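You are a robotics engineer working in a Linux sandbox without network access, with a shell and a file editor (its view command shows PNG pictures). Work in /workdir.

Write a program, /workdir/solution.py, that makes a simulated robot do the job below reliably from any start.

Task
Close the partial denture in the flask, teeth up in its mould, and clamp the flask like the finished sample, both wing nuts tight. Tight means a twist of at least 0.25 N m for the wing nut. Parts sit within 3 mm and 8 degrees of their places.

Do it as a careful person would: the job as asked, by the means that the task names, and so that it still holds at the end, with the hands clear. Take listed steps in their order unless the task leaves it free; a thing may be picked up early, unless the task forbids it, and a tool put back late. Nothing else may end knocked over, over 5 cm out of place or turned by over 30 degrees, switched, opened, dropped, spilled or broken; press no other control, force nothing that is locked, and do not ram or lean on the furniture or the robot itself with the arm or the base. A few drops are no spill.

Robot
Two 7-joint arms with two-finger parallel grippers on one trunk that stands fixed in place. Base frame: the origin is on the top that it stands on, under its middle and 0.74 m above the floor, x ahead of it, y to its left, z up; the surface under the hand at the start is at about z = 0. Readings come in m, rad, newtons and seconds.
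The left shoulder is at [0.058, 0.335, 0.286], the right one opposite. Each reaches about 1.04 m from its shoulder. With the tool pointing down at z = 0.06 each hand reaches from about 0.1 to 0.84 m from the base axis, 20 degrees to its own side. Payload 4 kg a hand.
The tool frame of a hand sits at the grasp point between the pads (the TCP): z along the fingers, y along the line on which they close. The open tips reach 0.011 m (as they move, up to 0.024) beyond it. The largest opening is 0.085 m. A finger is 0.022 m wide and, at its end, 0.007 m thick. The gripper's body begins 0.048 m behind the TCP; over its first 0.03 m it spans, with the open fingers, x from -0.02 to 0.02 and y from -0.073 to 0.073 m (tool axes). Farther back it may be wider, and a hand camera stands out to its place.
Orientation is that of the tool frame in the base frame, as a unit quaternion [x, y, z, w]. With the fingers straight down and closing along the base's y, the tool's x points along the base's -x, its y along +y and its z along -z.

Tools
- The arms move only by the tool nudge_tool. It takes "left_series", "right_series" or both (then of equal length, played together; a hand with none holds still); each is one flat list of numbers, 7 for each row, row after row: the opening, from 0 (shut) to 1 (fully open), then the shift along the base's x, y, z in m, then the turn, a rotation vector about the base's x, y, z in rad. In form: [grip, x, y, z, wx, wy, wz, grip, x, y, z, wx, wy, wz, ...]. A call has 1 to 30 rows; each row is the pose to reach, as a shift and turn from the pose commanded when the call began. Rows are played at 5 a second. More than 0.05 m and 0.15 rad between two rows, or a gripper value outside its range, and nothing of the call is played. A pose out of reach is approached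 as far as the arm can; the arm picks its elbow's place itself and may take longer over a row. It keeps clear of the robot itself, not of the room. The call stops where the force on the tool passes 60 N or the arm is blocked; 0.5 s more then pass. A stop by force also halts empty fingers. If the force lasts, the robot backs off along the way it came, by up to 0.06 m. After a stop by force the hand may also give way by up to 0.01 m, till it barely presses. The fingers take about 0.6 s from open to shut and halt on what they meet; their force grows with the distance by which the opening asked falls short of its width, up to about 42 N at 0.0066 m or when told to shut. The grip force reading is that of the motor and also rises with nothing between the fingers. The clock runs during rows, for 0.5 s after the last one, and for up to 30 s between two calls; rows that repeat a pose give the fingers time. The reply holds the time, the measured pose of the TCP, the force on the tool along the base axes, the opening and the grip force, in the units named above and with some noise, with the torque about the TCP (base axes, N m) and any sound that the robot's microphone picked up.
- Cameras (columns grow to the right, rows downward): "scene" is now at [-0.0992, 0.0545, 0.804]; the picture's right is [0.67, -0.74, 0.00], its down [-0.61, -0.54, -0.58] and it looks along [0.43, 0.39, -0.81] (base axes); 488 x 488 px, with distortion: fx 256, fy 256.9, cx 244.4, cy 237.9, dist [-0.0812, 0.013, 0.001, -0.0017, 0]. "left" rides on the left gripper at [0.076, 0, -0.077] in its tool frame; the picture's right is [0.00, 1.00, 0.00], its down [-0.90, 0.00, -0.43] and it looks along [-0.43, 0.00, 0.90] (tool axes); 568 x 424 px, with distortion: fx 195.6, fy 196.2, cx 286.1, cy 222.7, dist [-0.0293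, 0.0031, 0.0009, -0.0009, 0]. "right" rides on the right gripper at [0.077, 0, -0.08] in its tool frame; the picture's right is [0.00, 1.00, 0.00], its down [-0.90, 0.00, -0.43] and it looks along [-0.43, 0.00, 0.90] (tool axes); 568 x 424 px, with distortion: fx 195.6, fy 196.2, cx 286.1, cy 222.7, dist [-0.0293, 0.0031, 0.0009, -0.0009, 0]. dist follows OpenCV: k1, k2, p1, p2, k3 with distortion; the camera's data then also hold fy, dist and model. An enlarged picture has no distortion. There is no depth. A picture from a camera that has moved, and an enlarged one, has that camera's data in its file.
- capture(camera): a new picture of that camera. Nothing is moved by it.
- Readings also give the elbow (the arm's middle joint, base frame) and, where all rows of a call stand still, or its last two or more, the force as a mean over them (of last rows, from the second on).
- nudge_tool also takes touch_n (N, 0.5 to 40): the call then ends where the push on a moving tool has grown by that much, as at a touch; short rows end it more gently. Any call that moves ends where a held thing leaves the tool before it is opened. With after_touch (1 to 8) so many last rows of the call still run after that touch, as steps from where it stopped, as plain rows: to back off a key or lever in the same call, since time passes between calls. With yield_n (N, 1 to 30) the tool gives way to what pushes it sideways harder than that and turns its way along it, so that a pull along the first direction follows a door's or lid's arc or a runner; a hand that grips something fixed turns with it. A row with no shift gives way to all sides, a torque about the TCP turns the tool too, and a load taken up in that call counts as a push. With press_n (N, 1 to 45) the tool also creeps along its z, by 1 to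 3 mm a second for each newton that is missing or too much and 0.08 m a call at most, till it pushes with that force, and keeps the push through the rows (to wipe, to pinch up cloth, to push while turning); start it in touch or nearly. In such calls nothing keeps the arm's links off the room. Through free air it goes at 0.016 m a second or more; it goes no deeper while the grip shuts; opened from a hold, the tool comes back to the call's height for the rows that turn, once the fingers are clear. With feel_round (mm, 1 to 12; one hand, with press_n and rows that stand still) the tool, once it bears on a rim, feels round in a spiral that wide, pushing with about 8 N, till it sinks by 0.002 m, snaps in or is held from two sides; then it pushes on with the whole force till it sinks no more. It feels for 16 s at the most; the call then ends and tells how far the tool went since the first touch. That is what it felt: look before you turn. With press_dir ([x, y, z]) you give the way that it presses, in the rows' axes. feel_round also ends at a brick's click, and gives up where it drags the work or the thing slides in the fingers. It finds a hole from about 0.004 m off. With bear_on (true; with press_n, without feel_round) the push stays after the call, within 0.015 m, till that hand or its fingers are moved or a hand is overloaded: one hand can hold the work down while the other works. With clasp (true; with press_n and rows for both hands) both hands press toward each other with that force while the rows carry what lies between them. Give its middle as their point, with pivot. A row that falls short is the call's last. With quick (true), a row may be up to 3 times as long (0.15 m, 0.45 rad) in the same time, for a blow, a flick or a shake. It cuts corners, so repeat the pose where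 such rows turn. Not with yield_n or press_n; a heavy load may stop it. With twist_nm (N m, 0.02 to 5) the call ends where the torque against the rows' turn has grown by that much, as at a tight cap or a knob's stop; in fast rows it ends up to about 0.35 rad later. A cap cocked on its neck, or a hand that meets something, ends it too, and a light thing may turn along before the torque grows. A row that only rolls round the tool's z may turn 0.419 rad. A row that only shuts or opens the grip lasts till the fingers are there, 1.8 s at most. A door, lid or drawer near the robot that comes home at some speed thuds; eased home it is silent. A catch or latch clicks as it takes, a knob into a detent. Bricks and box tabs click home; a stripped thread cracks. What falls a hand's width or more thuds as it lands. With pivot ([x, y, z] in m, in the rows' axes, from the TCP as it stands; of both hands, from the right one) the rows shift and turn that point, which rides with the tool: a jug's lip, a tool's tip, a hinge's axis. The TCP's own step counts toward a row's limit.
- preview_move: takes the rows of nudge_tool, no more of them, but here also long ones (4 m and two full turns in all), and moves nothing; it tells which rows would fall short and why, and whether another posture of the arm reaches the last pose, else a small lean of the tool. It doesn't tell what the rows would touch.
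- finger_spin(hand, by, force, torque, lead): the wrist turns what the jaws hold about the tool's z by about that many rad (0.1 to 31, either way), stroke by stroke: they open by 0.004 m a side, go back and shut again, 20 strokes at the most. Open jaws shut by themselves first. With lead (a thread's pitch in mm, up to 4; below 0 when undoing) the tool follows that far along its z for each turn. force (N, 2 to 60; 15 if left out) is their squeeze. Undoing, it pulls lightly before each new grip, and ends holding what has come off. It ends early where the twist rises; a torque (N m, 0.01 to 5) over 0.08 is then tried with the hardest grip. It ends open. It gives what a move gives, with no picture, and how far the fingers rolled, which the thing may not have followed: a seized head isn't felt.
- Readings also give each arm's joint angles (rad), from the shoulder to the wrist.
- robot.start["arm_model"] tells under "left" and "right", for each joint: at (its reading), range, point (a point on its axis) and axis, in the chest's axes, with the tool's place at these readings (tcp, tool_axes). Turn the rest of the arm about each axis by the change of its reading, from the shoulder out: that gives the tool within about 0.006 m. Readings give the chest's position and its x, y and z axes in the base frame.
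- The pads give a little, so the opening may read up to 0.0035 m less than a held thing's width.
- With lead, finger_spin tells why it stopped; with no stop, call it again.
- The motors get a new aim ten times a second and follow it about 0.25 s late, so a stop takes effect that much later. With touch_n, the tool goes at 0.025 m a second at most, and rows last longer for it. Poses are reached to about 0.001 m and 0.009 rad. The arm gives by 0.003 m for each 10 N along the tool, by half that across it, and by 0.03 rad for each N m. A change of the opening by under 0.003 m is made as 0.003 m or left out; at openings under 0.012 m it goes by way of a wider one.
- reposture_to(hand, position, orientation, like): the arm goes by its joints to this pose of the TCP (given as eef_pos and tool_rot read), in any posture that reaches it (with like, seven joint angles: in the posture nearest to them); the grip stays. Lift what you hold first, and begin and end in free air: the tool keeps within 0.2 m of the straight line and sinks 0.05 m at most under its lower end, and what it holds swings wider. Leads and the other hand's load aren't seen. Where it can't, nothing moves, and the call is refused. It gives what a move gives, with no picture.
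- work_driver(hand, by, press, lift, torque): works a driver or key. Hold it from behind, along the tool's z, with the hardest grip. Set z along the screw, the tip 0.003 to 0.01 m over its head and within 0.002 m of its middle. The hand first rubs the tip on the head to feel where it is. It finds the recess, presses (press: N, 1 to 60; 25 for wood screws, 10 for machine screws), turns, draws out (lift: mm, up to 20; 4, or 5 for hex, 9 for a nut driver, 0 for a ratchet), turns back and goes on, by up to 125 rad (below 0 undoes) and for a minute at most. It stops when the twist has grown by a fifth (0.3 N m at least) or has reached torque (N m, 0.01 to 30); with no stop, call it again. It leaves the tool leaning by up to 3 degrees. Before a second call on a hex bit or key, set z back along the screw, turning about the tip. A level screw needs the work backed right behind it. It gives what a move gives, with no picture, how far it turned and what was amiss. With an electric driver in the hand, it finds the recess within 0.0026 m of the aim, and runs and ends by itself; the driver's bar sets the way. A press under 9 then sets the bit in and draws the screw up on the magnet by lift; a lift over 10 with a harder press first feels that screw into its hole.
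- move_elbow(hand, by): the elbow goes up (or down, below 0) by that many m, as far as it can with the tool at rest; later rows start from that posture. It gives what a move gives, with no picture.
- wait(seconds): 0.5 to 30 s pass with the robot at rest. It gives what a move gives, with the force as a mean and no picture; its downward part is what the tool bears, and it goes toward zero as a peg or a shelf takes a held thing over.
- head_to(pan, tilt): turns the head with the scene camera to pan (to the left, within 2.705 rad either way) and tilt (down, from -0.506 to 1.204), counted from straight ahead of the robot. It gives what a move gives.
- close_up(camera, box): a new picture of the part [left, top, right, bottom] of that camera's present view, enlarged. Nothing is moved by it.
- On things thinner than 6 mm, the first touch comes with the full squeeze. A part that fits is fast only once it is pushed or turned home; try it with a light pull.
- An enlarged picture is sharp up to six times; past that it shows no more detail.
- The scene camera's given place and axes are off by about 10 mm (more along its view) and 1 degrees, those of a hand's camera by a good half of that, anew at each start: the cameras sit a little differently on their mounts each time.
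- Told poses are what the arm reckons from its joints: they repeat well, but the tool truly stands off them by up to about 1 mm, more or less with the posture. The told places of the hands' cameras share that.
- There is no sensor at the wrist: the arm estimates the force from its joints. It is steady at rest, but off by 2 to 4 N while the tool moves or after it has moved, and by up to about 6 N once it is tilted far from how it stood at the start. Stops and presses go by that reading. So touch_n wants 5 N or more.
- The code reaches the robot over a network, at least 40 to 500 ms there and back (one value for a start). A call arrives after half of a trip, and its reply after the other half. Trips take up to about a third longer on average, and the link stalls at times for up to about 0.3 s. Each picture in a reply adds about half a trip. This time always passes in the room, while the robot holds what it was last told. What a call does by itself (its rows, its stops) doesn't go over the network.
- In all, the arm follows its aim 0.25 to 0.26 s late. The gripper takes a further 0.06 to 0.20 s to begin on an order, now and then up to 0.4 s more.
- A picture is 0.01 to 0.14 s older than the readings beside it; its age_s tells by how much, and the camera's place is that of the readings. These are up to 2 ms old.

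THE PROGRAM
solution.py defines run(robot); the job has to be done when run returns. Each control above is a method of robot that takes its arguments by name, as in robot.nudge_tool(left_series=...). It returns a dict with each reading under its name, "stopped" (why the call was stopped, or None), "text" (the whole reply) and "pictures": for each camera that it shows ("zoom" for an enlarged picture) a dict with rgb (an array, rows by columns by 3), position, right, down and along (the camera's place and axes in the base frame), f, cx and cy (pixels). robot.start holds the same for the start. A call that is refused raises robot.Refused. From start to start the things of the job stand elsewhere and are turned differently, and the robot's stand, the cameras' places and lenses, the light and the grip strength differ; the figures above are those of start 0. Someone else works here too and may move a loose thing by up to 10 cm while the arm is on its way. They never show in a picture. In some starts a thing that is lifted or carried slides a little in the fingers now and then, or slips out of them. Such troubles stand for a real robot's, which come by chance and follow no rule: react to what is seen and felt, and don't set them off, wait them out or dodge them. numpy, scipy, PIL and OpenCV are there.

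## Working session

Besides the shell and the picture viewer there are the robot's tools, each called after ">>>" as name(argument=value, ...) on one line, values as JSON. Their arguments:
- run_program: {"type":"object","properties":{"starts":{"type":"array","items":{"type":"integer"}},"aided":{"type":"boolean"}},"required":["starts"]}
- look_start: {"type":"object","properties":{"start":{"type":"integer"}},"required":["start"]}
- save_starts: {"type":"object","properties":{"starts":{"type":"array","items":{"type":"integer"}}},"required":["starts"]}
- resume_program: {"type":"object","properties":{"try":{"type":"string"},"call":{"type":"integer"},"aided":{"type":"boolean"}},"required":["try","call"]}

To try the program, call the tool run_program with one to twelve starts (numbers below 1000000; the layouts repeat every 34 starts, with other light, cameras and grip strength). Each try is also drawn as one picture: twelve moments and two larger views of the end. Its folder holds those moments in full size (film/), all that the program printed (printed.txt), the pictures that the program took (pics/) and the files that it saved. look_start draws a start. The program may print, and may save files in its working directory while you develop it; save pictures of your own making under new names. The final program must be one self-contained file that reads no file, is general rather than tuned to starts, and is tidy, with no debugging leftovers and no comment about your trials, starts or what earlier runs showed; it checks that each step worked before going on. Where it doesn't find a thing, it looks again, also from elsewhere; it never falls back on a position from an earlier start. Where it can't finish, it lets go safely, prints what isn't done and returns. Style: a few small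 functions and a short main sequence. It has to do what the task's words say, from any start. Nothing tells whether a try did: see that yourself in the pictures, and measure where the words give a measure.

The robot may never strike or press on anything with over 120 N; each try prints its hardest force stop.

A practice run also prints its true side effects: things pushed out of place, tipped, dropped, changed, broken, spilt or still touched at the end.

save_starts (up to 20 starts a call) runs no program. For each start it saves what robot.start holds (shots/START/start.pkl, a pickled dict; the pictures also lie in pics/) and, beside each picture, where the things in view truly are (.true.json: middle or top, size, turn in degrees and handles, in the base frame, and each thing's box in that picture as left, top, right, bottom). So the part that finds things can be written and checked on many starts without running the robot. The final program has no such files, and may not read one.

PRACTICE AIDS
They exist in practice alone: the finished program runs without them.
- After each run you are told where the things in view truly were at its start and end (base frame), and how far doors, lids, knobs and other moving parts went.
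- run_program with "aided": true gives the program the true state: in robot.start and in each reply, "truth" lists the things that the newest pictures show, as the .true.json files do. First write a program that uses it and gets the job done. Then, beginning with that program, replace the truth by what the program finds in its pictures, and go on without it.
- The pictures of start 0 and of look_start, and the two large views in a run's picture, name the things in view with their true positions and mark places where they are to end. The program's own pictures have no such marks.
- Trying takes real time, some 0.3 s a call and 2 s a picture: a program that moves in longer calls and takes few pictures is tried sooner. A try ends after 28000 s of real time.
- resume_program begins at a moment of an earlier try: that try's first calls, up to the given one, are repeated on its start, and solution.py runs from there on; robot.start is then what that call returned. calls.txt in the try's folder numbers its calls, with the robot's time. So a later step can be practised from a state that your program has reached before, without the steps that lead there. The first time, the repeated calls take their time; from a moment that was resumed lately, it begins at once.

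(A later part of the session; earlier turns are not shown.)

```bash
cd /workdir && cat src/d_scene.py
```

```text
# ---------------------------------------------------------------- the parts

@dataclass(eq=False)
class Rest:
    """A way in which a part usually lies on the table."""
    warmth: float = None        # log of red over blue about its middle, less that of the table
    pose: np.ndarray = field(default_factory=frame)


@dataclass(eq=False)
class Kind:
    """Each hold is the axis along which the fingers close, the point between their pads and the width there (mm).

    The first hold is the one with which the part is put in its place.
    """
    name: str
    shape: Shape
    holds: list
    rests: list
    seat: float = 0.0           # the height of its foot over that of the part that it goes onto
    hover: float = 0.0          # how high over its seat it is lined up
    telltale: Shape = None      # the edges that tell one end from the other


@cache
def stack(count):
    holds = [(Y, (x, 0, 9), 80) for x in (-21, 21)] + [(X, (x, 0, 63), 8) for x in (-58, 58)]
    return Kind("clamp", Shape(stack_faces(count), 1.3), holds, [Rest(None if count else 0.1)])


def by_walls(z):
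    return [(Y, (0, 0, z), 56), (X, (0, 0, z), 78), *[(Y, (x, 0, z + 4), 56) for x in (-21, 21)],
            *[(X, (0, y, z + 4), 78) for y in (-11, 11)]]


X, Y, Z = range(3)
STUDS = (-0.058, 0.058)
TIGHT = 0.5     # N m; twice what is asked, as the readings are noisy
DENTURE_SHAPE = Shape(denture_faces(), 0.5)
SAMPLE = Kind("finished sample", Shape(stack_faces(7), 1.3), [], [Rest(0.66)])
LOWER = Kind("lower flask half", Shape(lower_faces(), 0.9), by_walls(12), [Rest(0.58)], 0.012, 0.008,
             Shape(mould_faces(), 0.5))
DENTURE = Kind("denture", DENTURE_SHAPE, [(Y, (6, 0, 13), 10), (X, (0, 0, 10), 36), (Z, (4, 0, 7.5), 15)],
               [Rest(0.48)], 0.0183, 0.009, DENTURE_SHAPE)
RING = Kind("flask ring", Shape(ring_faces(), 0.9), by_walls(11), [Rest(0.15)], 0.022, 0.014)
LID = Kind("flask lid", Shape(lid_faces(), 0.7), by_walls(12), [Rest(1.28)], 0.018, 0.01)
BAR = Kind("pressure bar", Shape(bar_faces(), 0.8),
           [(Y, (x, 0, 7), 22) for x in (0, -40, 40)] + [(Z, (x, y, 5), 10) for x in (0, -30, 30) for y in (-6, 6)],
           [Rest(0.33)], 0.067, 0.034)
NUT = Kind("wing nut", Shape(nut_faces(), 0.5),
           [(Y, (0, 0, 10), 17), (X, (0, 0, 14.5), 40), (Z, (0, 0, 9), 18), *[(Y, (x, 0, 14), 3.4) for x in (-21, 21)]],
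           [Rest(0.25), Rest(0.17, frame((0, 0.0105, 0.0085), (np.pi / 2, 0, 0)))], 0.0175, 0.015)
ON_TABLE = (0.01, 0.01, 0.0002, 0.002, 0.002, 0.2)      # leeways for a fit
AS_TAKEN = (0.003, 0.0005, 0.00002, 0.005, 0.005, 0.02)


def resting(shape, turn):
    """The pose of a shape that is so turned and touches the table."""
    pose = frame(turn=turn)
    return raised(pose, max(0, -apply(pose, shape.points)[:, 2].min()))


def attitude(shape, pose):
    """The shape laid squarely on the table, with the same side up as it has at this pose."""
    axis = np.abs(pose[2, :3]).argmax()
    up = np.eye(3)[axis] * np.sign(pose[2, axis])
    return resting(shape, np.cross(up, (0, 0, np.pi / 2)) + (np.pi * (up[2] < 0), 0, 0))


def on_rim(kind, pose):
    return kind is NUT and abs(pose[2, 1]) > 0.9


def rolled(kind, pose):
    """How far a nut that lies on its rim has rolled from having its wings level."""
    return np.arctan(pose[2, 0] / pose[2, 1]) if on_rim(kind, pose) else 0.0


def unrolled(kind, pose):
    """The pose without a roll that is too slight to matter to a grip."""
    roll = rolled(kind, pose)
    return pose @ flat(0, 0, -roll * (abs(roll) < 0.15))


def squared(kind, pose):
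    """The nearest pose at which the part lies squarely on the table."""
    lying = attitude(kind.shape, pose) @ flat(0, 0, rolled(kind, pose))
    return levelled(pose @ inv(lying)) @ lying


@dataclass(eq=False)
class Part:
    kind: Kind
    base: "Part" = None         # the part that it goes onto
    offset: float = 0.0         # where along that part
    pose: np.ndarray = None
    seen: bool = False          # whether it is believed to be at that pose
    lead: float = 0.0           # how much better that pose has fitted than the one half a turn round
    former: list = field(default_factory=list)      # poses from which it had to be moved to another spot
    failed: list = field(default_factory=list)      # poses of the tool at which it could not be taken
    seated: bool = False
    slack: float = 12 * np.pi   # of a nut on its stud: the angle still to turn until it meets the bar
    twists: list = field(default_factory=list)      # felt while it was tightened

    @property
    def points(self):
        return apply(self.pose, self.kind.shape.points)

    @property
    def mesh(self):
        return apply(self.pose, self.kind.shape.triangles)

    @property
    def seat(self):
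        return self.base.pose @ frame((self.offset, 0, self.kind.seat))

    @property
    def near_seat(self):
        return bool(self.base) and upright(self.pose) and norm(change(self.seat, self.pose)[:2]) < 0.007

    @property
    def tight(self):
        return sum(self.twists[-2:]) > 2 * TIGHT or sum(self.twists[-5:]) > 5 * 0.75 * TIGHT

    @property
    def seats(self):
        turns = {NUT: (np.pi / 2, -np.pi / 2), DENTURE: (0,)}.get(self.kind, (0, np.pi))
        return [self.seat @ flat(0, 0, turn) for turn in turns]


# ---------------------------------------------------------------- the map of the table

CELL, CORNER, CELLS = 0.003, np.array([-0.6, -1.2]), (540, 800)
LEVELS = (0.005, 0.012, 0.02, 0.03, 0.045, 0.06, 0.08, 0.1, 0.12, 0.15, 0.17)
UNSEEN = 0.18       # the height taken for what no view looks past
TALL = 0.3          # and for whatever may stand beyond the table
POSTS = (((0, 0), 1.0), ((0.06, 0.33), 0.35), ((0.06, -0.33), 0.35))      # the robot's own: place and height
POST_RADIUS = 0.046


def cells(points):
    index = np.clip(np.round((points[..., :2] - CORNER) / CELL).astype(int), 0, np.array(CELLS) - 1)
    return index[..., 0], index[..., 1]


def grown(grid, by):
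    size = 2 * round(by / CELL) + 1
    return cv2.dilate(grid, cv2.getStructuringElement(cv2.MORPH_ELLIPSE, (size, size)))


def painted(mesh, grid=None, corner=CORNER):
    """A grid that holds the height of these triangles over each cell."""
    grid = np.zeros(CELLS, np.float32) if grid is None else grid
    for triangle in mesh[np.argsort(mesh[:, :, 2].max(1))]:
        corners = np.round((triangle[:, 1::-1] - corner[::-1]) / CELL * 16).astype(np.int32)
        cv2.fillConvexPoly(grid, corners, float(triangle[:, 2].max()), shift=4)
    return grid


def tints(view):
    """Each pixel's blue over red, its green over both and its brightness, as logs; and whether it is smooth there."""
    red, green, blue = np.log(view.image + 4).transpose(2, 0, 1)
    return (np.dstack([blue - red, green - (red + blue) / 2, blue]),
            cv2.morphologyEx(blue, cv2.MORPH_GRADIENT, np.ones((3, 3))) < 0.1)


def table_blue(views):
    """The table is the bluest of the large plain things: how blue it is in one camera's views."""
    plain = [tint[smooth & (np.abs(tint[..., 1]) < 0.1) & (tint[..., 2] > 4), 0][::20]
             for tint, smooth in map(tints, views)]
    return np.percentile(np.concatenate(plain), 80)


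def bare_table(view, blue):
    """Which pixels show the bare table, and how warm its colour is."""
    tint, smooth = tints(view)
    bluish = (np.abs(tint[..., 0] - blue) < 0.18) & (np.abs(tint[..., 1]) < 0.1) & (tint[..., 2] > 4)
    if bluish.mean() < 0.02:
        return np.zeros(smooth.shape, np.uint8), -blue
    usual = np.median(tint[bluish], axis=0)
    off = cv2.GaussianBlur(tint, (0, 0), 1) - usual
    bare = smooth & (np.abs(off[..., 0]) < 0.14) & (np.abs(off[..., 1]) < 0.04) & (off[..., 2] > -0.6)
    _, patches = cv2.connectedComponents(cv2.morphologyEx(bare.astype(np.uint8), cv2.MORPH_OPEN, np.ones((7, 7))))
    bright = np.bincount(patches.ravel(), off[..., 2].ravel() + 0.3) > 0
    return (bright[patches] & (patches > 0)).astype(np.uint8), -usual[0]


def carve(views):
    """For each cell, the lowest height through which some view shows the bare table."""
    heights = np.full(CELLS, UNSEEN, np.float32)
    i, j = np.ogrid[:CELLS[0], :CELLS[1]]
    blues = {arm: table_blue([view for view in views if view.arm is arm]) for arm in {view.arm for view in views}}
    for view in views:
        view.bare, view.warmth = bare_table(view, blues[view.arm])
        lens = np.array([[view.f, 0, view.centre[0]], [0, view.f, view.centre[1]], [0, 0, 1]]) @ inv(view.camera)[:3]
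        for z in LEVELS:
            m = lens @ np.array([[0, CELL, CORNER[0]], [CELL, 0, CORNER[1]], [0, 0, z], [0, 0, 1]])
            free = cv2.warpPerspective(view.bare, m, CELLS[::-1], flags=cv2.INTER_NEAREST | cv2.WARP_INVERSE_MAP)
            heights[(free > 0) & (m[2, 0] * j + m[2, 1] * i + m[2, 2] > 0) & (heights > z)] = z
    return np.where(heights > LEVELS[0], heights, 0)


def post_gap(points):
    """How near these points come to the robot's mast and to the columns of its arms."""
    return min(np.where(points[..., 2] < top, norm(points[..., :2] - place, axis=-1), 1).min() - POST_RADIUS
               for place, top in POSTS)


def obstacles(heights, parts):
    """From the carved map: the table's top, and safe heights for all that is on it except these parts."""
    table = np.zeros(CELLS, np.uint8)
    cv2.fillConvexPoly(table, cv2.convexHull(cv2.findNonZero((heights == 0).astype(np.uint8))), 1)
    known = grown((painted(np.concatenate([part.mesh for part in parts])) > 0).astype(np.uint8), 0.015) > 0
    posts = np.zeros(CELLS, np.uint8)
    posts[cells(np.array([place for place, _ in POSTS]))] = 1
    posts = grown(posts, 0.06) > 0
    result = np.minimum(0.7 * (CELL * cv2.distanceTransform(1 - table, cv2.DIST_L2, 5) - 0.05), UNSEEN).clip(0)
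    count, labels = cv2.connectedComponents(((heights > 0) & (grown(1 - table, 0.021) == 0)).astype(np.uint8))
    for blob in (labels == label for label in range(1, count)):
        if blob.sum() > 12 and known[blob].mean() < 0.6:
            unknown = heights * (blob & ~known & ~posts)
            if not posts[blob].any():   # it may be wider at the top than at the foot
                unknown = grown((unknown > 0) * unknown.max(), 0.15 * unknown.max())
            result = np.maximum(result, unknown)
    return grown(1 - table, 0.03) == 0, result


# ---------------------------------------------------------------- finding the parts

@cache
def stencils(kind, rest):
    """For each heading, a filter that answers to the part's outline with bare table round it."""
    result = []
    for yaw in np.radians(np.arange(0, 180 if upright(rest.pose) else 360, 10)):
        mesh = apply(flat(0, 0, yaw) @ rest.pose, kind.shape.triangles)
        half = round(np.abs(mesh[..., :2]).max() / CELL) + 6
        height = painted(mesh, np.zeros((2 * half + 1,) * 2, np.float32), np.full(2, -half * CELL))
        core, whole = height > 0.15 * height.max(), binary_fill_holes(height).astype(np.uint8)
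        rim = grown(whole, 0.012) - grown(whole, 0.006)
        result.append((yaw, (core / core.sum() - rim / rim.sum()).astype(np.float32)))
    return result


def likely_places(occupied, wanted, kind, rest):
    """Where the map shows something with the outline of such a part, and how clearly."""
    yaws, filters = zip(*stencils(kind, rest))
    answers = np.array([cv2.filter2D(occupied, -1, f) for f in filters])
    best = answers.max(0) * wanted
    for _ in range(8):
        i, j = np.unravel_index(best.argmax(), CELLS)
        if best[i, j] > 0.4:
            yield flat(*(CORNER + CELL * np.array([i, j])), yaws[answers[:, i, j].argmax()]), best[i, j]
        cv2.circle(best, (int(j), int(i)), 8, 0, -1)


def clearness(view, place, radius):
    """How good a view is of this place: near, steep, and with bare table to be seen round it."""
    if not view.shows(view.pixels(place), 15):
        return 0
    pixels = view.pixels(np.c_[circle(radius) + place[:2], np.zeros(20)])
    bare = view.bare[tuple(pixels[view.shows(pixels)].round().astype(int).T[::-1])].sum() / 20
    return bare ** 2 * view.camera[2, 3] / norm(view.camera[:3, 3] - place) ** 2


def warmth(view, kind, pose):
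    a, b = 0.55 * kind.shape.points.max(0)[:2]
    height = 0.012 if kind.name == "clamp" else 0.7 * kind.shape.points[:, 2].max()
    middle = np.array([(x * a, y * b, height) for x, y in product(np.linspace(-1, 1, 7), repeat=2)])
    red, _, blue = np.log(sample(view.image, view.pixels(apply(pose, middle))[None])[0] + 4).T
    return np.mean(red - blue) - view.warmth


def examine(views, kind, rest, place):
    """Fits a part to the clearest views of a place; the score is for its edges and its colour."""
    radius = norm(kind.shape.points[:, :2], axis=1).max()
    clear = np.array([clearness(view, place[:3, 3], radius + 0.008) for view in views])
    views = [views[i] for i in np.argsort(-clear)[:2] if clear[i] >= 0.3 * clear.max()]
    flips = (0, np.pi) if kind.telltale or not upright(rest.pose) else (0,)
    starts = [place @ flat(0, 0, step * 0.0035 / radius + flip) @ rest.pose for step in range(-4, 5) for flip in flips]
    fits = [search(view, kind.shape, starts, 0.007, (0.01, 0.01, 0.0001, 0.0005, 0.0005, 0.2), keep=2)
            for view in views]
    off = 0 if rest.warmth is None else min(abs(warmth(v, kind, f.pose) - rest.warmth) for v, f in zip(views, fits))
    return Fit(max(fits, key=lambda f: f.score).pose, np.mean([f.score for f in fits]) - 0.6 * max(0, off - 0.15))


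def area(kind, pose):
    """The cells on and closely round a part."""
    grid = np.zeros(CELLS, np.uint8)
    i, j = cells(apply(pose, kind.shape.points))
    cv2.fillConvexPoly(grid, cv2.convexHull(np.c_[j, i].astype(np.int32)), 1)
    return grown(grid, 0.003) > 0


def identify(views, heights, missing, known):
    """Gives each missing part the place that fits it best among those that no other part has."""
    occupied, free = (heights > 0).astype(np.float32), np.ones(CELLS, bool)
    for part in known:
        free &= ~area(part.kind, part.pose)
    found = [(outline + f.score, kind, rest, f.pose)
             for kind in {part.kind for part in missing} for rest in kind.rests
             for place, outline in likely_places(occupied, free, kind, rest)
             for f in [examine(views, kind, rest, place)] if f.score > 0.4 and outline + f.score > 1.27]
    for _, kind, rest, pose in sorted(found, key=lambda entry: -entry[0]):
        part = next((part for part in missing if part.kind is kind and not part.seen), None)
        if part and free[area(kind, pose)].mean() > 0.7:
            part.pose, part.seen, part.lead = levelled(pose @ inv(rest.pose)) @ rest.pose, True, 0.0
            free &= ~area(kind, pose)


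# ---------------------------------------------------------------- finding a part that may lie anyhow

WAYS = 12       # the directions of edges that are told apart


def new_edges(view, known):
    """For each direction, how far (m) each pixel is from an edge that the known things do not explain."""
    doubled, strength = slopes(view.image)
    angle = np.arctan2(doubled[..., 1], doubled[..., 0]) / 2
    gradient = [(10 * np.sqrt(strength) * f(angle)).astype(np.int16) for f in (np.cos, np.sin)]
    edges = cv2.Canny(*gradient, 30, 55, L2gradient=True)
    meshes = [thing.mesh for thing in known]
    for i, thing in enumerate(known):
        shape, cover = thing.kind.shape, meshes[:i] + meshes[i + 1:]
        pose = fit(view, shape, thing.pose, (0.001, 0.001, 0.0002, 0.002, 0.002, 0.02), cover).pose
        for pixel in view.pixels(apply(pose, shape.points[visible_edges(view, shape, pose, cover, 5000)])):
            cv2.circle(edges, pixel.round().astype(int).tolist(), 2, 0, -1)
    blanks = [(edges == 0) | (np.cos(2 * (angle - way)) < 0.85) for way in np.arange(WAYS) * np.pi / WAYS]
    gaps = np.array([cv2.distanceTransform(blank.astype(np.uint8), cv2.DIST_L2, 3) for blank in blanks])
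    return gaps * view.camera[2, 3] / view.f


def nearness(view, shape, index, poses, reach):
    """For each of some poses that are much alike, how near the given edge points come to new edges."""
    points, pose = shape.points[index], poses[len(poses) // 2]
    _, normals = edge_normals(view, apply(pose, points), shape.tangents[index] @ pose[:3, :3].T)
    ways = np.round(np.arctan2(normals[:, 1], normals[:, 0]) * WAYS / np.pi).astype(int) % WAYS
    placed = points @ poses[:, :3, :3].transpose(0, 2, 1) + poses[:, None, :3, 3]
    pixels = np.clip(view.pixels(placed) + 0.5, 0, view.size - 1)
    return 1 / (1 + (view.gaps[ways, pixels[..., 1].astype(int), pixels[..., 0].astype(int)] / reach) ** 2)


def best_pose(views, shape, poses, reach, indices):
    scores = np.hstack([nearness(view, shape, index, poses, reach) for view, index in zip(views, indices)]).mean(1)
    return Fit(poses[scores.argmax()], scores.max())


def some_edges(views, shape, pose, most):
    return [index[::len(index) // most + 1] for index in (facing_edges(view, shape, pose) for view in views)]


def landings(views, shape, places, support, dice):
    """For many attitudes, most of them near to square, the best place at which to lie on what is there."""
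    middle, points = shape.points.mean(0), shape.points[::len(shape.points) // 150]
    sides = np.array([(0, 0, 0), (2, 0, 0), (1, 0, 0), (-1, 0, 0), (0, 1, 0), (0, -1, 0)]) * np.pi / 2
    for side in dice.choice(sides, 1500, p=(0.3, 0.2, 0.17, 0.17, 0.08, 0.08)):
        tilt = dice.normal(size=3) * dice.choice((0, 0.12, 0.4), 3) * (1, 1, 0)
        turn = flat(0, 0, dice.uniform(0, 2 * np.pi)) @ frame(turn=tilt) @ frame(turn=side) @ frame(-middle)
        poses, body = np.tile(turn, (len(places), 1, 1)), apply(turn, points)
        poses[:, :3, 3] += np.c_[places, (support[cells(places[:, None] + body[:, :2])] - body[:, 2]).max(1)]
        yield best_pose(views, shape, poses, 0.003, some_edges(views, shape, poses[len(poses) // 2], 40))


def climb(views, shape, pose, reach, indices, dice):
    """The best of many poses near this one."""
    middle = shape.points.mean(0)
    radius = norm(shape.points - middle, axis=1).mean()
    for spread in reach * np.array([1.5, 1, 0.6, 0.4]):
        steps = np.tile(np.eye(4), (120, 1, 1))
        noise = dice.normal(size=(119, 6)) * (dice.random((119, 6)) < 0.6) * spread
        steps[1:, :3, 3], steps[1:, :3, :3] = noise[:, :3], Rot.from_rotvec(noise[:, 3:] / radius).as_matrix()
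        found = best_pose(views, shape, pose @ frame(middle) @ steps @ frame(-middle), reach, indices)
        pose = found.pose
    return found


def distinct(shape, fits, count):
    """The best fits, no two of them alike."""
    kept, corners = [], shape.points[::len(shape.points) // 8]
    for found in sorted(fits, key=lambda f: -f.score):
        apart = (np.abs(apply(found.pose, corners) - apply(f.pose, corners)).max() > 0.004 for f in kept)
        if len(kept) < count and all(apart):
            kept.append(found)
    return kept


def find_anyhow(views, shape, places, known):
    """The pose, at one of the places and on top of the known things, that explains most of the new edges."""
    dice, cover, middle = np.random.default_rng(0), [thing.mesh for thing in known], shape.points.mean(0)
    for view in views:
        view.gaps = new_edges(view, known)

    def settle(pose):
        for reach in (0.002, 0.0012, 0.0007):
            indices = [visible_edges(view, shape, pose, cover, 200) for view in views]
            pose = climb(views, shape, pose, reach, indices, dice).pose
        near = np.hstack([nearness(view, shape, visible_edges(view, shape, pose, cover, 5000), pose[None], 0.0007)[0]
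                          for view in views])
        new = (near - 0.25).sum() / sum(len(facing_edges(view, shape, frame(pose[:3, 3]))) for view in views)
        scores = [fit(view, shape, pose, np.repeat((0.002, 0.03), 3), cover).score for view in views]
        points = apply(pose, shape.points)
        buried = (support[cells(points)] > points[:, 2] + 0.003).mean()
        return Fit(pose, new + np.mean(scores) - max(0, buried - 0.3))

    support = cv2.erode(painted(np.concatenate(cover)), np.ones((3, 3))) if cover else np.zeros(CELLS)
    fits = list(landings(views, shape, places, support, dice))
    for count, reach in ((200, 0.003), (60, 0.002)):
        fits = [climb(views, shape, f.pose, reach, some_edges(views, shape, f.pose, 80), dice)
                for f in distinct(shape, fits, count)]
    best = max((settle(f.pose) for f in distinct(shape, fits, 12)), key=lambda f: f.score)
    twins = [best.pose @ frame(middle, np.pi * axis) @ frame(-middle) for axis in np.eye(3)]
    return max([best, *map(settle, twins)], key=lambda f: f.score)
```

```bash
cd /workdir && cat src/e_plan.py
```

```text
# ---------------------------------------------------------------- planning

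HOVER = 0.055       # the hand waits this high over a grip
SPARE = 0.012       # the jaws open this much wider than what they take
CLEARANCE = 0.02    # a load is carried this high over things, so that a slip does no harm
NO_LOAD = np.zeros((0, 3))


class Bench:
    """The arms, the parts and all else that is known about the table."""

    def __init__(self, robot):
        self.arms = [Arm(robot, "left"), Arm(robot, "right")]
        self.clamp, self.sample = Part(stack(0)), Part(SAMPLE)
        lower = Part(LOWER, self.clamp)
        ring = Part(RING, lower)
        self.bar = Part(BAR, self.clamp)
        self.flask = [lower, Part(DENTURE, lower), ring, Part(LID, ring), self.bar]
        self.nuts = [Part(NUT, self.bar, stud) for stud in STUDS]
        self.parts = [self.clamp, *self.flask, *self.nuts]
        self.table, self.others = np.zeros(CELLS, bool), np.full(CELLS, UNSEEN, np.float32)
        self.hazards = np.ones(CELLS, np.uint8)
        self.worker = None
        eye = robot.start["pictures"]["scene"]
        self.middle = (np.array(eye["position"]) - np.array(eye["along"]) * eye["position"][2] / eye["along"][2])[:2]

    @property
    def things(self):
        return [part for part in self.parts + [self.sample] if part.pose is not None]

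    @property
    def stack(self):
        return [self.clamp] + [part for part in self.parts if part.seated]

    def room(self, without=(), below=np.inf):
        meshes = [part.mesh[part.mesh[..., 2].max(1) < below] for part in self.things if part not in without]
        return Room(np.maximum(self.others, painted(np.concatenate(meshes)) if meshes else 0), self.hazards, self.table)

    def near(self, part, radius):
        return [other for other in self.things if other is not part and other.seen
                and norm(other.pose[:2, 3] - part.pose[:2, 3]) < radius]

    def cover(self, part):
        """The meshes of the other parts nearby, which may hide this one."""
        return [other.mesh for other in self.near(part, 0.2)]


def lean_cost(lean):
    """A negative lean brings the camera down toward the table, and costs more."""
    return abs(lean) + 2 * max(0, -lean - 0.36)


class Room:
    """The heights over which a hand has to stay, with narrow and with wide margins."""

    def __init__(self, heights, hazards, table):
        self.narrow = np.maximum(heights, grown(heights * (heights > 0.04), 0.006))
        self.wide, self.generous = (np.maximum(grown(heights, margin), TALL * hazards) for margin in (0.012, 0.024))
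        self.table = table

    def cost(self, arm, tool, width):
        """How awkward a pose of the tool is; infinite where the hand can't be."""
        radius, bearing, _, _, lean = arm.polar(tool)
        if not 0.245 < radius < 0.68 or abs(tool[2, 1]) > 0.5:
            return np.inf
        swivel, bend, twist = np.abs(arm.posture(tool)[4:])
        if bend > 2 or (abs(lean) > 0.15 and (bend < 0.3 or swivel > 1.9)):
            return np.inf
        points = apply(tool, hand_points(min(WIDEST, width + SPARE)))
        gap = post_gap(points)
        if gap < 0 or (points[:, 2] < self.narrow[cells(points)]).any():
            return np.inf
        close = (points[:, 2] < self.wide[cells(points)]).any()
        return (close + 20 * max(0, 0.04 - gap) + 0.1 * twist ** 2 + 3 * max(0, twist - 2.6) + lean_cost(lean)
                + 2 * abs(tool[2, 1]) + 0.3 * swivel ** 2 + 15 * max(0, 0.3 - radius, radius - 0.6)
                + max(0, -arm.side * bearing - 1.2))

    def handy(self, arm, pose, grip, allowance):
        """Whether a part at this pose can be taken with this grip without much awkwardness."""
        return self.cost(arm, pose @ grip.pose, grip.width) < allowance + lean_cost(leaning(pose @ grip.pose))

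    def over_table(self, poses):
        """Whether a way keeps off the table's edges, once it has left its start."""
        places = np.array([pose[:2, 3] for pose in poses])
        return (self.table[cells(places)] | (norm(places - places[0], axis=1) < 0.03)).all()


@dataclass
class Grip:
    pose: np.ndarray    # of the tool, in the part's frame
    width: float
    cost: float = 0.0
    release: np.ndarray = None      # how the part is to be let go, if not as it lay
    leeway: float = 0.004           # by which the width may turn out otherwise

    @property
    def opening(self):
        return min(WIDEST, self.width + SPARE)


def grip_for(lying, hold, flip=1, lean=0.0, **options):
    """The grip from above on a part that lies squarely on the table."""
    axis, point, width = hold
    x, y, z = apply(lying, np.array(point) / 1000)
    across = flip * lying[:2, axis]
    lowest = 0.002 + max(0.005 * np.cos(lean) + 0.006 * abs(np.sin(lean)), 0.011 * abs(np.sin(lean)))
    pads = down((x, y, max(z, lowest)), np.arctan2(-across[0], across[1]), lean)
    pads = shifted(pads, pads[:3, 2] * (0.004, 0.004, 0))       # leaning fingers reach a little farther past it
    return Grip(inv(lying) @ pads @ frame((0, 0, 0.005 - fingertip(width / 1000))), width / 1000, **options)


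def all_grips(kind, lying, thinnest=6):
    """The grips with which nothing but the fingers comes near the part."""
    holds = [hold for hold in kind.holds if abs(lying[2, hold[0]]) < 0.5 and hold[2] > thinnest]
    grips = [grip_for(lying, hold, flip, lean, cost=0.4 * min(i, 3), leeway=0.007) for i, hold in enumerate(holds)
             for flip in (1, -1) for lean in np.radians((0, -20, -40, 15, 30, 45, 60))]
    return [grip for grip in grips for points in [hand_points(grip.opening)]
            if kind.shape.tree.query(apply(grip.pose, points[points[:, 2] < -0.025]))[0].min() > 0.006]


def cramped_grips(part, lying):
    """Grips for a part in a tight spot: to one side, less deep, or level although the part lies aslant."""
    middle, square = part.kind.shape.points.mean(0), levelled(part.pose @ inv(lying)) @ lying
    skew = inv(part.pose) @ shifted(square, apply(part.pose, middle) - apply(square, middle))
    return [Grip(turn @ inv(lying) @ shifted(tool, aside * np.cross(tool[:3, 1], (0, 0, 1)) + (0, 0, up)),
                 grip.width, grip.cost + 100 * (abs(aside) + up), lying @ inv(turn), min(0.012, grip.width / 2))
            for grip in all_grips(part.kind, lying, thinnest=0) for tool in [lying @ grip.pose]
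            for aside, up, turn in product((0, -0.007, 0.007), (0, 0.004), (frame(), skew))]


def seating_grips(kind):
    return [grip_for(frame(), kind.holds[0], flip) for flip in (1, -1)]


def tipping_grips(kind, lying):
    """The grips with which a part that is not upright can be turned until it tips onto its foot; the best first.

    A part that lies on its head may have to be tipped onto its side first.
    """
    if kind is BAR and abs(lying[2, 1]) > 0.5:      # on its long edge, it topples once it is let go a little aslant
        aslant = resting(kind.shape, (1.07 * lying[2, 1], 0, 0))
        grips = [Grip(grip.pose, grip.width, grip.cost, aslant) for grip in all_grips(kind, lying)]
        return [grip for grip in grips if apply(aslant @ grip.pose, hand_points(grip.opening))[:, 2].min() > 0.001]
    grips, tilts = [], np.radians((65, 110) if lying[2, 2] < -0.5 else (20,))
    for grip, tilt in product((grip for grip in all_grips(kind, lying) if abs(grip.pose[2, 1]) < 0.5), tilts):
        release = min((resting(kind.shape, sign * tilt * grip.pose[:3, 1]) for sign in (1, -1)),
                      key=lambda pose: (pose @ grip.pose)[2, 2])
        taking, leaving, hand = lying @ grip.pose, release @ grip.pose, hand_points(grip.opening)
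        lift = max(0, 0.0015 - apply(leaving, hand)[:, 2].min())
        if lift < 0.003 and abs(leaning(leaving)) < 1.35 and apply(taking, hand)[:, 2].min() > 0.001:
            cost = 0.65 * lean_cost(leaning(leaving)) ** 2 + 15 * max(0, 0.07 - leaving[2, 3]) + 3 * (tilt > 1.6)
            grips.append(Grip(grip.pose, grip.width, cost + 100 * lift, raised(release, lift)))
    return sorted(grips, key=lambda grip: grip.cost + lean_cost(leaning(lying @ grip.pose)))


def detours(a, b):
    """Ways between two places in an arm's polar coordinates, the plainest first."""
    upright = [np.array([0.42, p[1], p[2], np.clip(p[3], -2, 2), 0]) for p in (a, b)]
    ahead = (upright[0] + upright[1]) / 2 * (1, 0, 1, 1, 1)
    return ([a, b], [a, np.r_[b[0], a[1], b[2:]], b], [a, np.r_[a[0], b[1], a[2:]], b],
            [a, *upright, b], [a, ahead, b], [a, upright[0], ahead, upright[1], b],
            [a, np.r_[0.58, a[1:]], np.r_[0.58, b[1:]], b])


def sweep(arm, knots):
    """Polar coordinates along the knots, close enough together for the rows of a call."""
    line = [knots[0]]
    for a, b in zip(knots, knots[1:]):
        poses = [arm.pose_at(*p) for p in np.linspace(a, b, 9)]
        steps = np.array([change(p, q) for p, q in zip(poses, poses[1:])])
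        count = int(8 * max(norm(steps[:, :3], axis=1).max() / 0.04, norm(steps[:, 3:], axis=1).max() / 0.13)) + 1
        line += list(np.linspace(a, b, count + 1)[1:])
    return np.array(line)


def path_over(room, arm, knots, start, goal, width, load, land, low):
    """Poses along the knots, high over all that is on the way, or as low as the things below allow."""
    body, line = np.vstack([hand_points(round(width, 3)), load]), sweep(arm, knots)
    points = np.array([apply(arm.pose_at(*p), body) for p in line])
    needed = line[:, 2] + (room.generous[cells(points)] + CLEARANCE - points[..., 2]).max(1)
    lowest = 0 if len(load) else line[:, 2].min()
    line[:, 2] = np.maximum(lowest, maximum_filter1d(needed, 3)) if low else np.maximum(line[:, 2], needed.max())
    poses = [arm.pose_at(*p) for p in line]
    if post_gap(np.array([apply(pose, body) for pose in poses[1:]])) < 0:
        return None
    corners = [start, poses[0], *poses, poses[-1], *([goal] if land else [])]
    return [pose for a, b in zip(corners, corners[1:]) for pose in between(a, b, 0.045, 0.14)]


def route(room, arm, goal, width, load=NO_LOAD, before=(), land=True):
    """Poses that lead over all that is in between to the goal, or to above it, in a good posture; or None.

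    They start where the arm is or, to plan ahead, at the end of the poses given as before.
    """
    start, joints = (before[-1], arm.posture(before[-1])) if before else (arm.pose, arm.joints)
    a, b = arm.polar(start), arm.polar(goal)
    a[3] = arm.wound(start, joints)
    twists = [twist for twist in (b[3], b[3] - np.copysign(2 * np.pi, b[3])) if abs(twist) < 3.7]
    ways = [way for ways in zip(*[detours(a, np.r_[b[:3], t, b[4]]) for t in twists]) for way in ways]
    if len(load):
        ways.sort(key=lambda way: not room.over_table(arm.pose_at(*p) for p in sweep(arm, way)))
    for low, knots in product((True,) if len(load) else (False, True), ways):
        path = path_over(room, arm, knots, start, goal, width, load, land, low)
        if path:
            postures = arm.foresee(joints, path)
            bends, elbows = postures[:, 5], postures[:, 7]
            if (bends.min() > min(0.06, joints[5] - 0.03) and elbows.min() > min(0.36, elbows[0] - 0.02)
                    and arm.reaches(*([before] if before else []), path)):
                return path
    return None


def travel(bench, arm, goal):
    """Takes a hand, with what it holds, over everything to the goal."""
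    room = bench.room(without=[arm.load])
    hand = (arm.grip.width, load_points(arm.load, arm.grip)) if arm.load else (arm.opening,)
    path = route(room, arm, goal, *hand)
    if not path:
        radius, bearing, height, twist, _ = arm.polar(down(goal[:3, 3], heading(goal)))
        nearby = arm.pose_at(np.clip(radius, 0.32, 0.58), bearing, height, twist, 0)
        approach = route(room, arm, nearby, *hand, land=False)
        if approach:
            arm.follow(approach)
        arm.call("move_elbow", hand=arm.name, by=0.3)
        path = route(room, arm, goal, *hand)
    if not path:
        raise NoWay(f"the {arm.name} arm found no way to where it was needed")
    try:
        arm.follow(path)
    except Trouble as trouble:
        if isinstance(trouble, Blocked) and norm(arm.pose[:2, 3] - goal[:2, 3]) > 0.03:
            cv2.circle(bench.hazards, [int(i) for i in cells(arm.pose[:3, 3])[::-1]], round(0.06 / CELL), 1, -1)
        if arm.load:
            arm.retrace(path)
        raise
    arm.raise_elbow()


def make_way(bench, arm):
    """Sends the other arm to wait at its side, unless it is there."""
    other = next(other for other in bench.arms if other is not arm)
    if norm(change(other.pose, other.station(54))[:3]) > 0.02:
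        try:
            travel(bench, other, other.station(54))
        except NoWay:
            other.play(between(other.pose, raised(other.pose, max(0, TALL - other.pose[2, 3])), 0.03, 1))
            other.reposture(other.station(54))


@dataclass
class Move:
    """An arm takes a part with a grip and lets it go at the goal."""
    arm: Arm
    grip: Grip
    goal: np.ndarray
    result: np.ndarray = None       # where it should then lie on the table; None if the goal is its seat


def load_points(part, grip):
    return apply(inv(grip.pose), part.kind.shape.points[::12])


def failure_cost(part, tool):
    failures = sum(norm(change(tool, other) * np.repeat((35, 7), 3)) < 1 for other in part.failed)
    return 0.7 * failures if failures < 2 else np.inf


def way_to(room, arm, tool, opening, afresh):
    """The route to a grip. Afresh, the arm may first go over it by its joints, to get a better posture."""
    path = route(room, arm, tool, opening)
    if afresh and not path:
        with suppress(Trouble):
            arm.reposture(raised(tool, 0.25 - tool[2, 3]))
            path = route(room, arm, tool, opening)
    return path


def first_possible(bench, part, afresh, arms, grips, moves):
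    """The first move that an arm can really make; moves(arm, grip) gives the choices."""
    room = bench.room(without=[part])
    takes, rooms = list(product(arms, grips)), [(room, 0)]
    if norm(change(part.pose, bench.clamp.pose)[:2]) < 0.07:    # at need, the hand feels its way past the studs
        rooms.append((bench.room(without=[part], below=0.08), 5))
    costs = [min(room.cost(arm, tool, grip.width) + more for room, more in rooms) + grip.cost + failure_cost(part, tool)
             for arm, grip in takes for tool in [part.pose @ grip.pose]]
    for i in [i for i in np.argsort(costs) if costs[i] < np.inf][:14]:
        arm, grip = takes[i]
        options = list(islice(moves(arm, grip), 10))
        if not options:
            continue
        make_way(bench, arm)
        there = way_to(room, arm, part.pose @ grip.pose, grip.opening, afresh)
        for move in options if there else ():
            onward = route(room, arm, move.goal @ grip.pose, grip.width, load_points(part, grip), before=there)
            if onward and (afresh or room.over_table(onward)):
                return move
    return None


def seating_moves(bench, part):
    around = bench.room(without=[part, *bench.stack])

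    def moves(arm, grip):
        costs = [(around.cost(arm, seat @ grip.pose, grip.width), seat) for seat in part.seats]
        return (Move(arm, grip, seat) for cost, seat in sorted(costs, key=lambda c: c[0]) if cost < np.inf)
    return moves


def can_work(room, arm, clamp, spare=0.0):
    """Whether an arm can fill the clamp and turn both nuts where it stands, with so much room to spare."""
    radii, bearings = np.array([arm.polar(down(apply(clamp, (x, 0, 0)), 0))[:2] for x in STUDS]).T
    if not stands(clamp) or np.min([radii - 0.26, 0.63 - radii, radii * (1.3 + arm.side * bearings)]) < spare:
        return False
    tools = [arm.pose_at(r, b, 0.1, twist, 0) for r, b in zip(radii, bearings) for twist in np.linspace(-2.1, 2.1, 7)]
    tools += [clamp @ down((0, 0, 0.037), yaw) for yaw in (0, np.pi)]
    points = np.array([apply(tool, hand_points(0.06)) for tool in tools])
    heights = room.wide if spare else room.narrow
    return post_gap(points) > 0.02 + spare and (points[..., 2] > heights[cells(points)]).all()


def spots(bench, room, part, lying):
    """Free places where the part, lying so, is handy for the working arm; the nearest first."""
    arm, outline = bench.worker, apply(lying, part.kind.shape.points[::6])
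    onward = seating_grips(part.kind) if upright(lying) else tipping_grips(part.kind, lying)[:2]
    places = [arm.column + radius * np.array([np.cos(bearing), np.sin(bearing)])
              for radius in np.arange(0.3, 0.57, 0.035) for bearing in arm.side * np.arange(-1.2, 2.2, 0.035 / radius)]
    places.sort(key=lambda p: norm(p - part.pose[:2, 3]) + 0.3 * norm(p - bench.clamp.pose[:2, 3]))
    for place in (p for p in places if bench.table[cells(p)] and not room.generous[cells(p)]):
        for level in (flat(*place, yaw) for yaw in np.radians(range(0, 360, 20))):
            under = cells(apply(level, outline))
            if bench.table[under].all() and not room.generous[under].any():
                if can_work(room, arm, level, 0.015) if part is bench.clamp else any(
                        room.handy(arm, level @ lying, grip, 0.35) for grip in onward):
                    yield level


def table_moves(bench, room, part, result):
    """The moves to free spots at which the part ends up lying as told."""
    free = list(islice(spots(bench, room, part, result), 1500))

    def moves(arm, grip):
        goal = result if grip.release is None else grip.release
        start, tried = arm.polar(part.pose @ grip.pose), list(part.former)
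        costs = [room.cost(arm, tool, grip.width) + norm((arm.polar(tool) - start) * (2, 0.8, 0, 0.1, 0))
                 for tool in (level @ goal @ grip.pose for level in free)]
        for level in (free[i] for i in np.argsort(costs) if costs[i] < np.inf):
            if all(norm(change(level @ result, other) * (10, 10, 0, 1, 1, 1)) > 1 for other in tried):
                tried.append(level @ result)
                yield Move(arm, grip, level @ goal, level @ result)
    return moves


def next_move(bench, part, afresh=False):
    """The move that does most for a part: to its seat, else setting it up, else to a handier spot."""
    room, kind, lying = bench.room(without=[part]), part.kind, attitude(part.kind.shape, part.pose)
    move = None
    if not upright(lying):
        urgent = afresh or (part.former and not upright(part.former[-1]))
        grips = [grip for grip in tipping_grips(kind, lying)
                 if urgent or any(room.handy(arm, part.pose, grip, 1.3) for arm in bench.arms)]
        move = first_possible(bench, part, afresh, bench.arms, grips, table_moves(bench, room, part, frame()))
    elif part is not bench.clamp and (stands(part.pose) or part.near_seat):
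        move = first_possible(bench, part, afresh, [bench.worker], seating_grips(kind), seating_moves(bench, part))
    if not move:
        part.former.append(part.pose)
        moves = table_moves(bench, room, part, lying)
        move = (first_possible(bench, part, afresh, bench.arms, all_grips(kind, lying), moves)
                or first_possible(bench, part, afresh, bench.arms, cramped_grips(part, lying), moves))
    return move


def plan(bench, part):
    """The next move for a part; if there is none, it starts afresh with both arms at their sides."""
    move = next_move(bench, part)
    if not move:
        part.former, part.failed = [], []
        for arm in bench.arms:
            make_way(bench, arm)
        move = next_move(bench, part, afresh=True)
    if not move:
        part.seen = False
        raise Trouble(f"no way was found to move the {part.kind.name}")
    return move


def choose_worker(bench):
    """The arm that can work at the clamp where it stands, or else that has the most parts in easy reach."""
    room = bench.room(without=[bench.clamp])

    def merit(arm):
        radii = np.array([norm(part.pose[:2, 3] - arm.column) for part in bench.parts])
        return 10 * can_work(room, arm, bench.clamp.pose) + ((radii > 0.25) & (radii < 0.65)).sum() - radii.mean()
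    bench.worker = max(bench.arms, key=merit)
```

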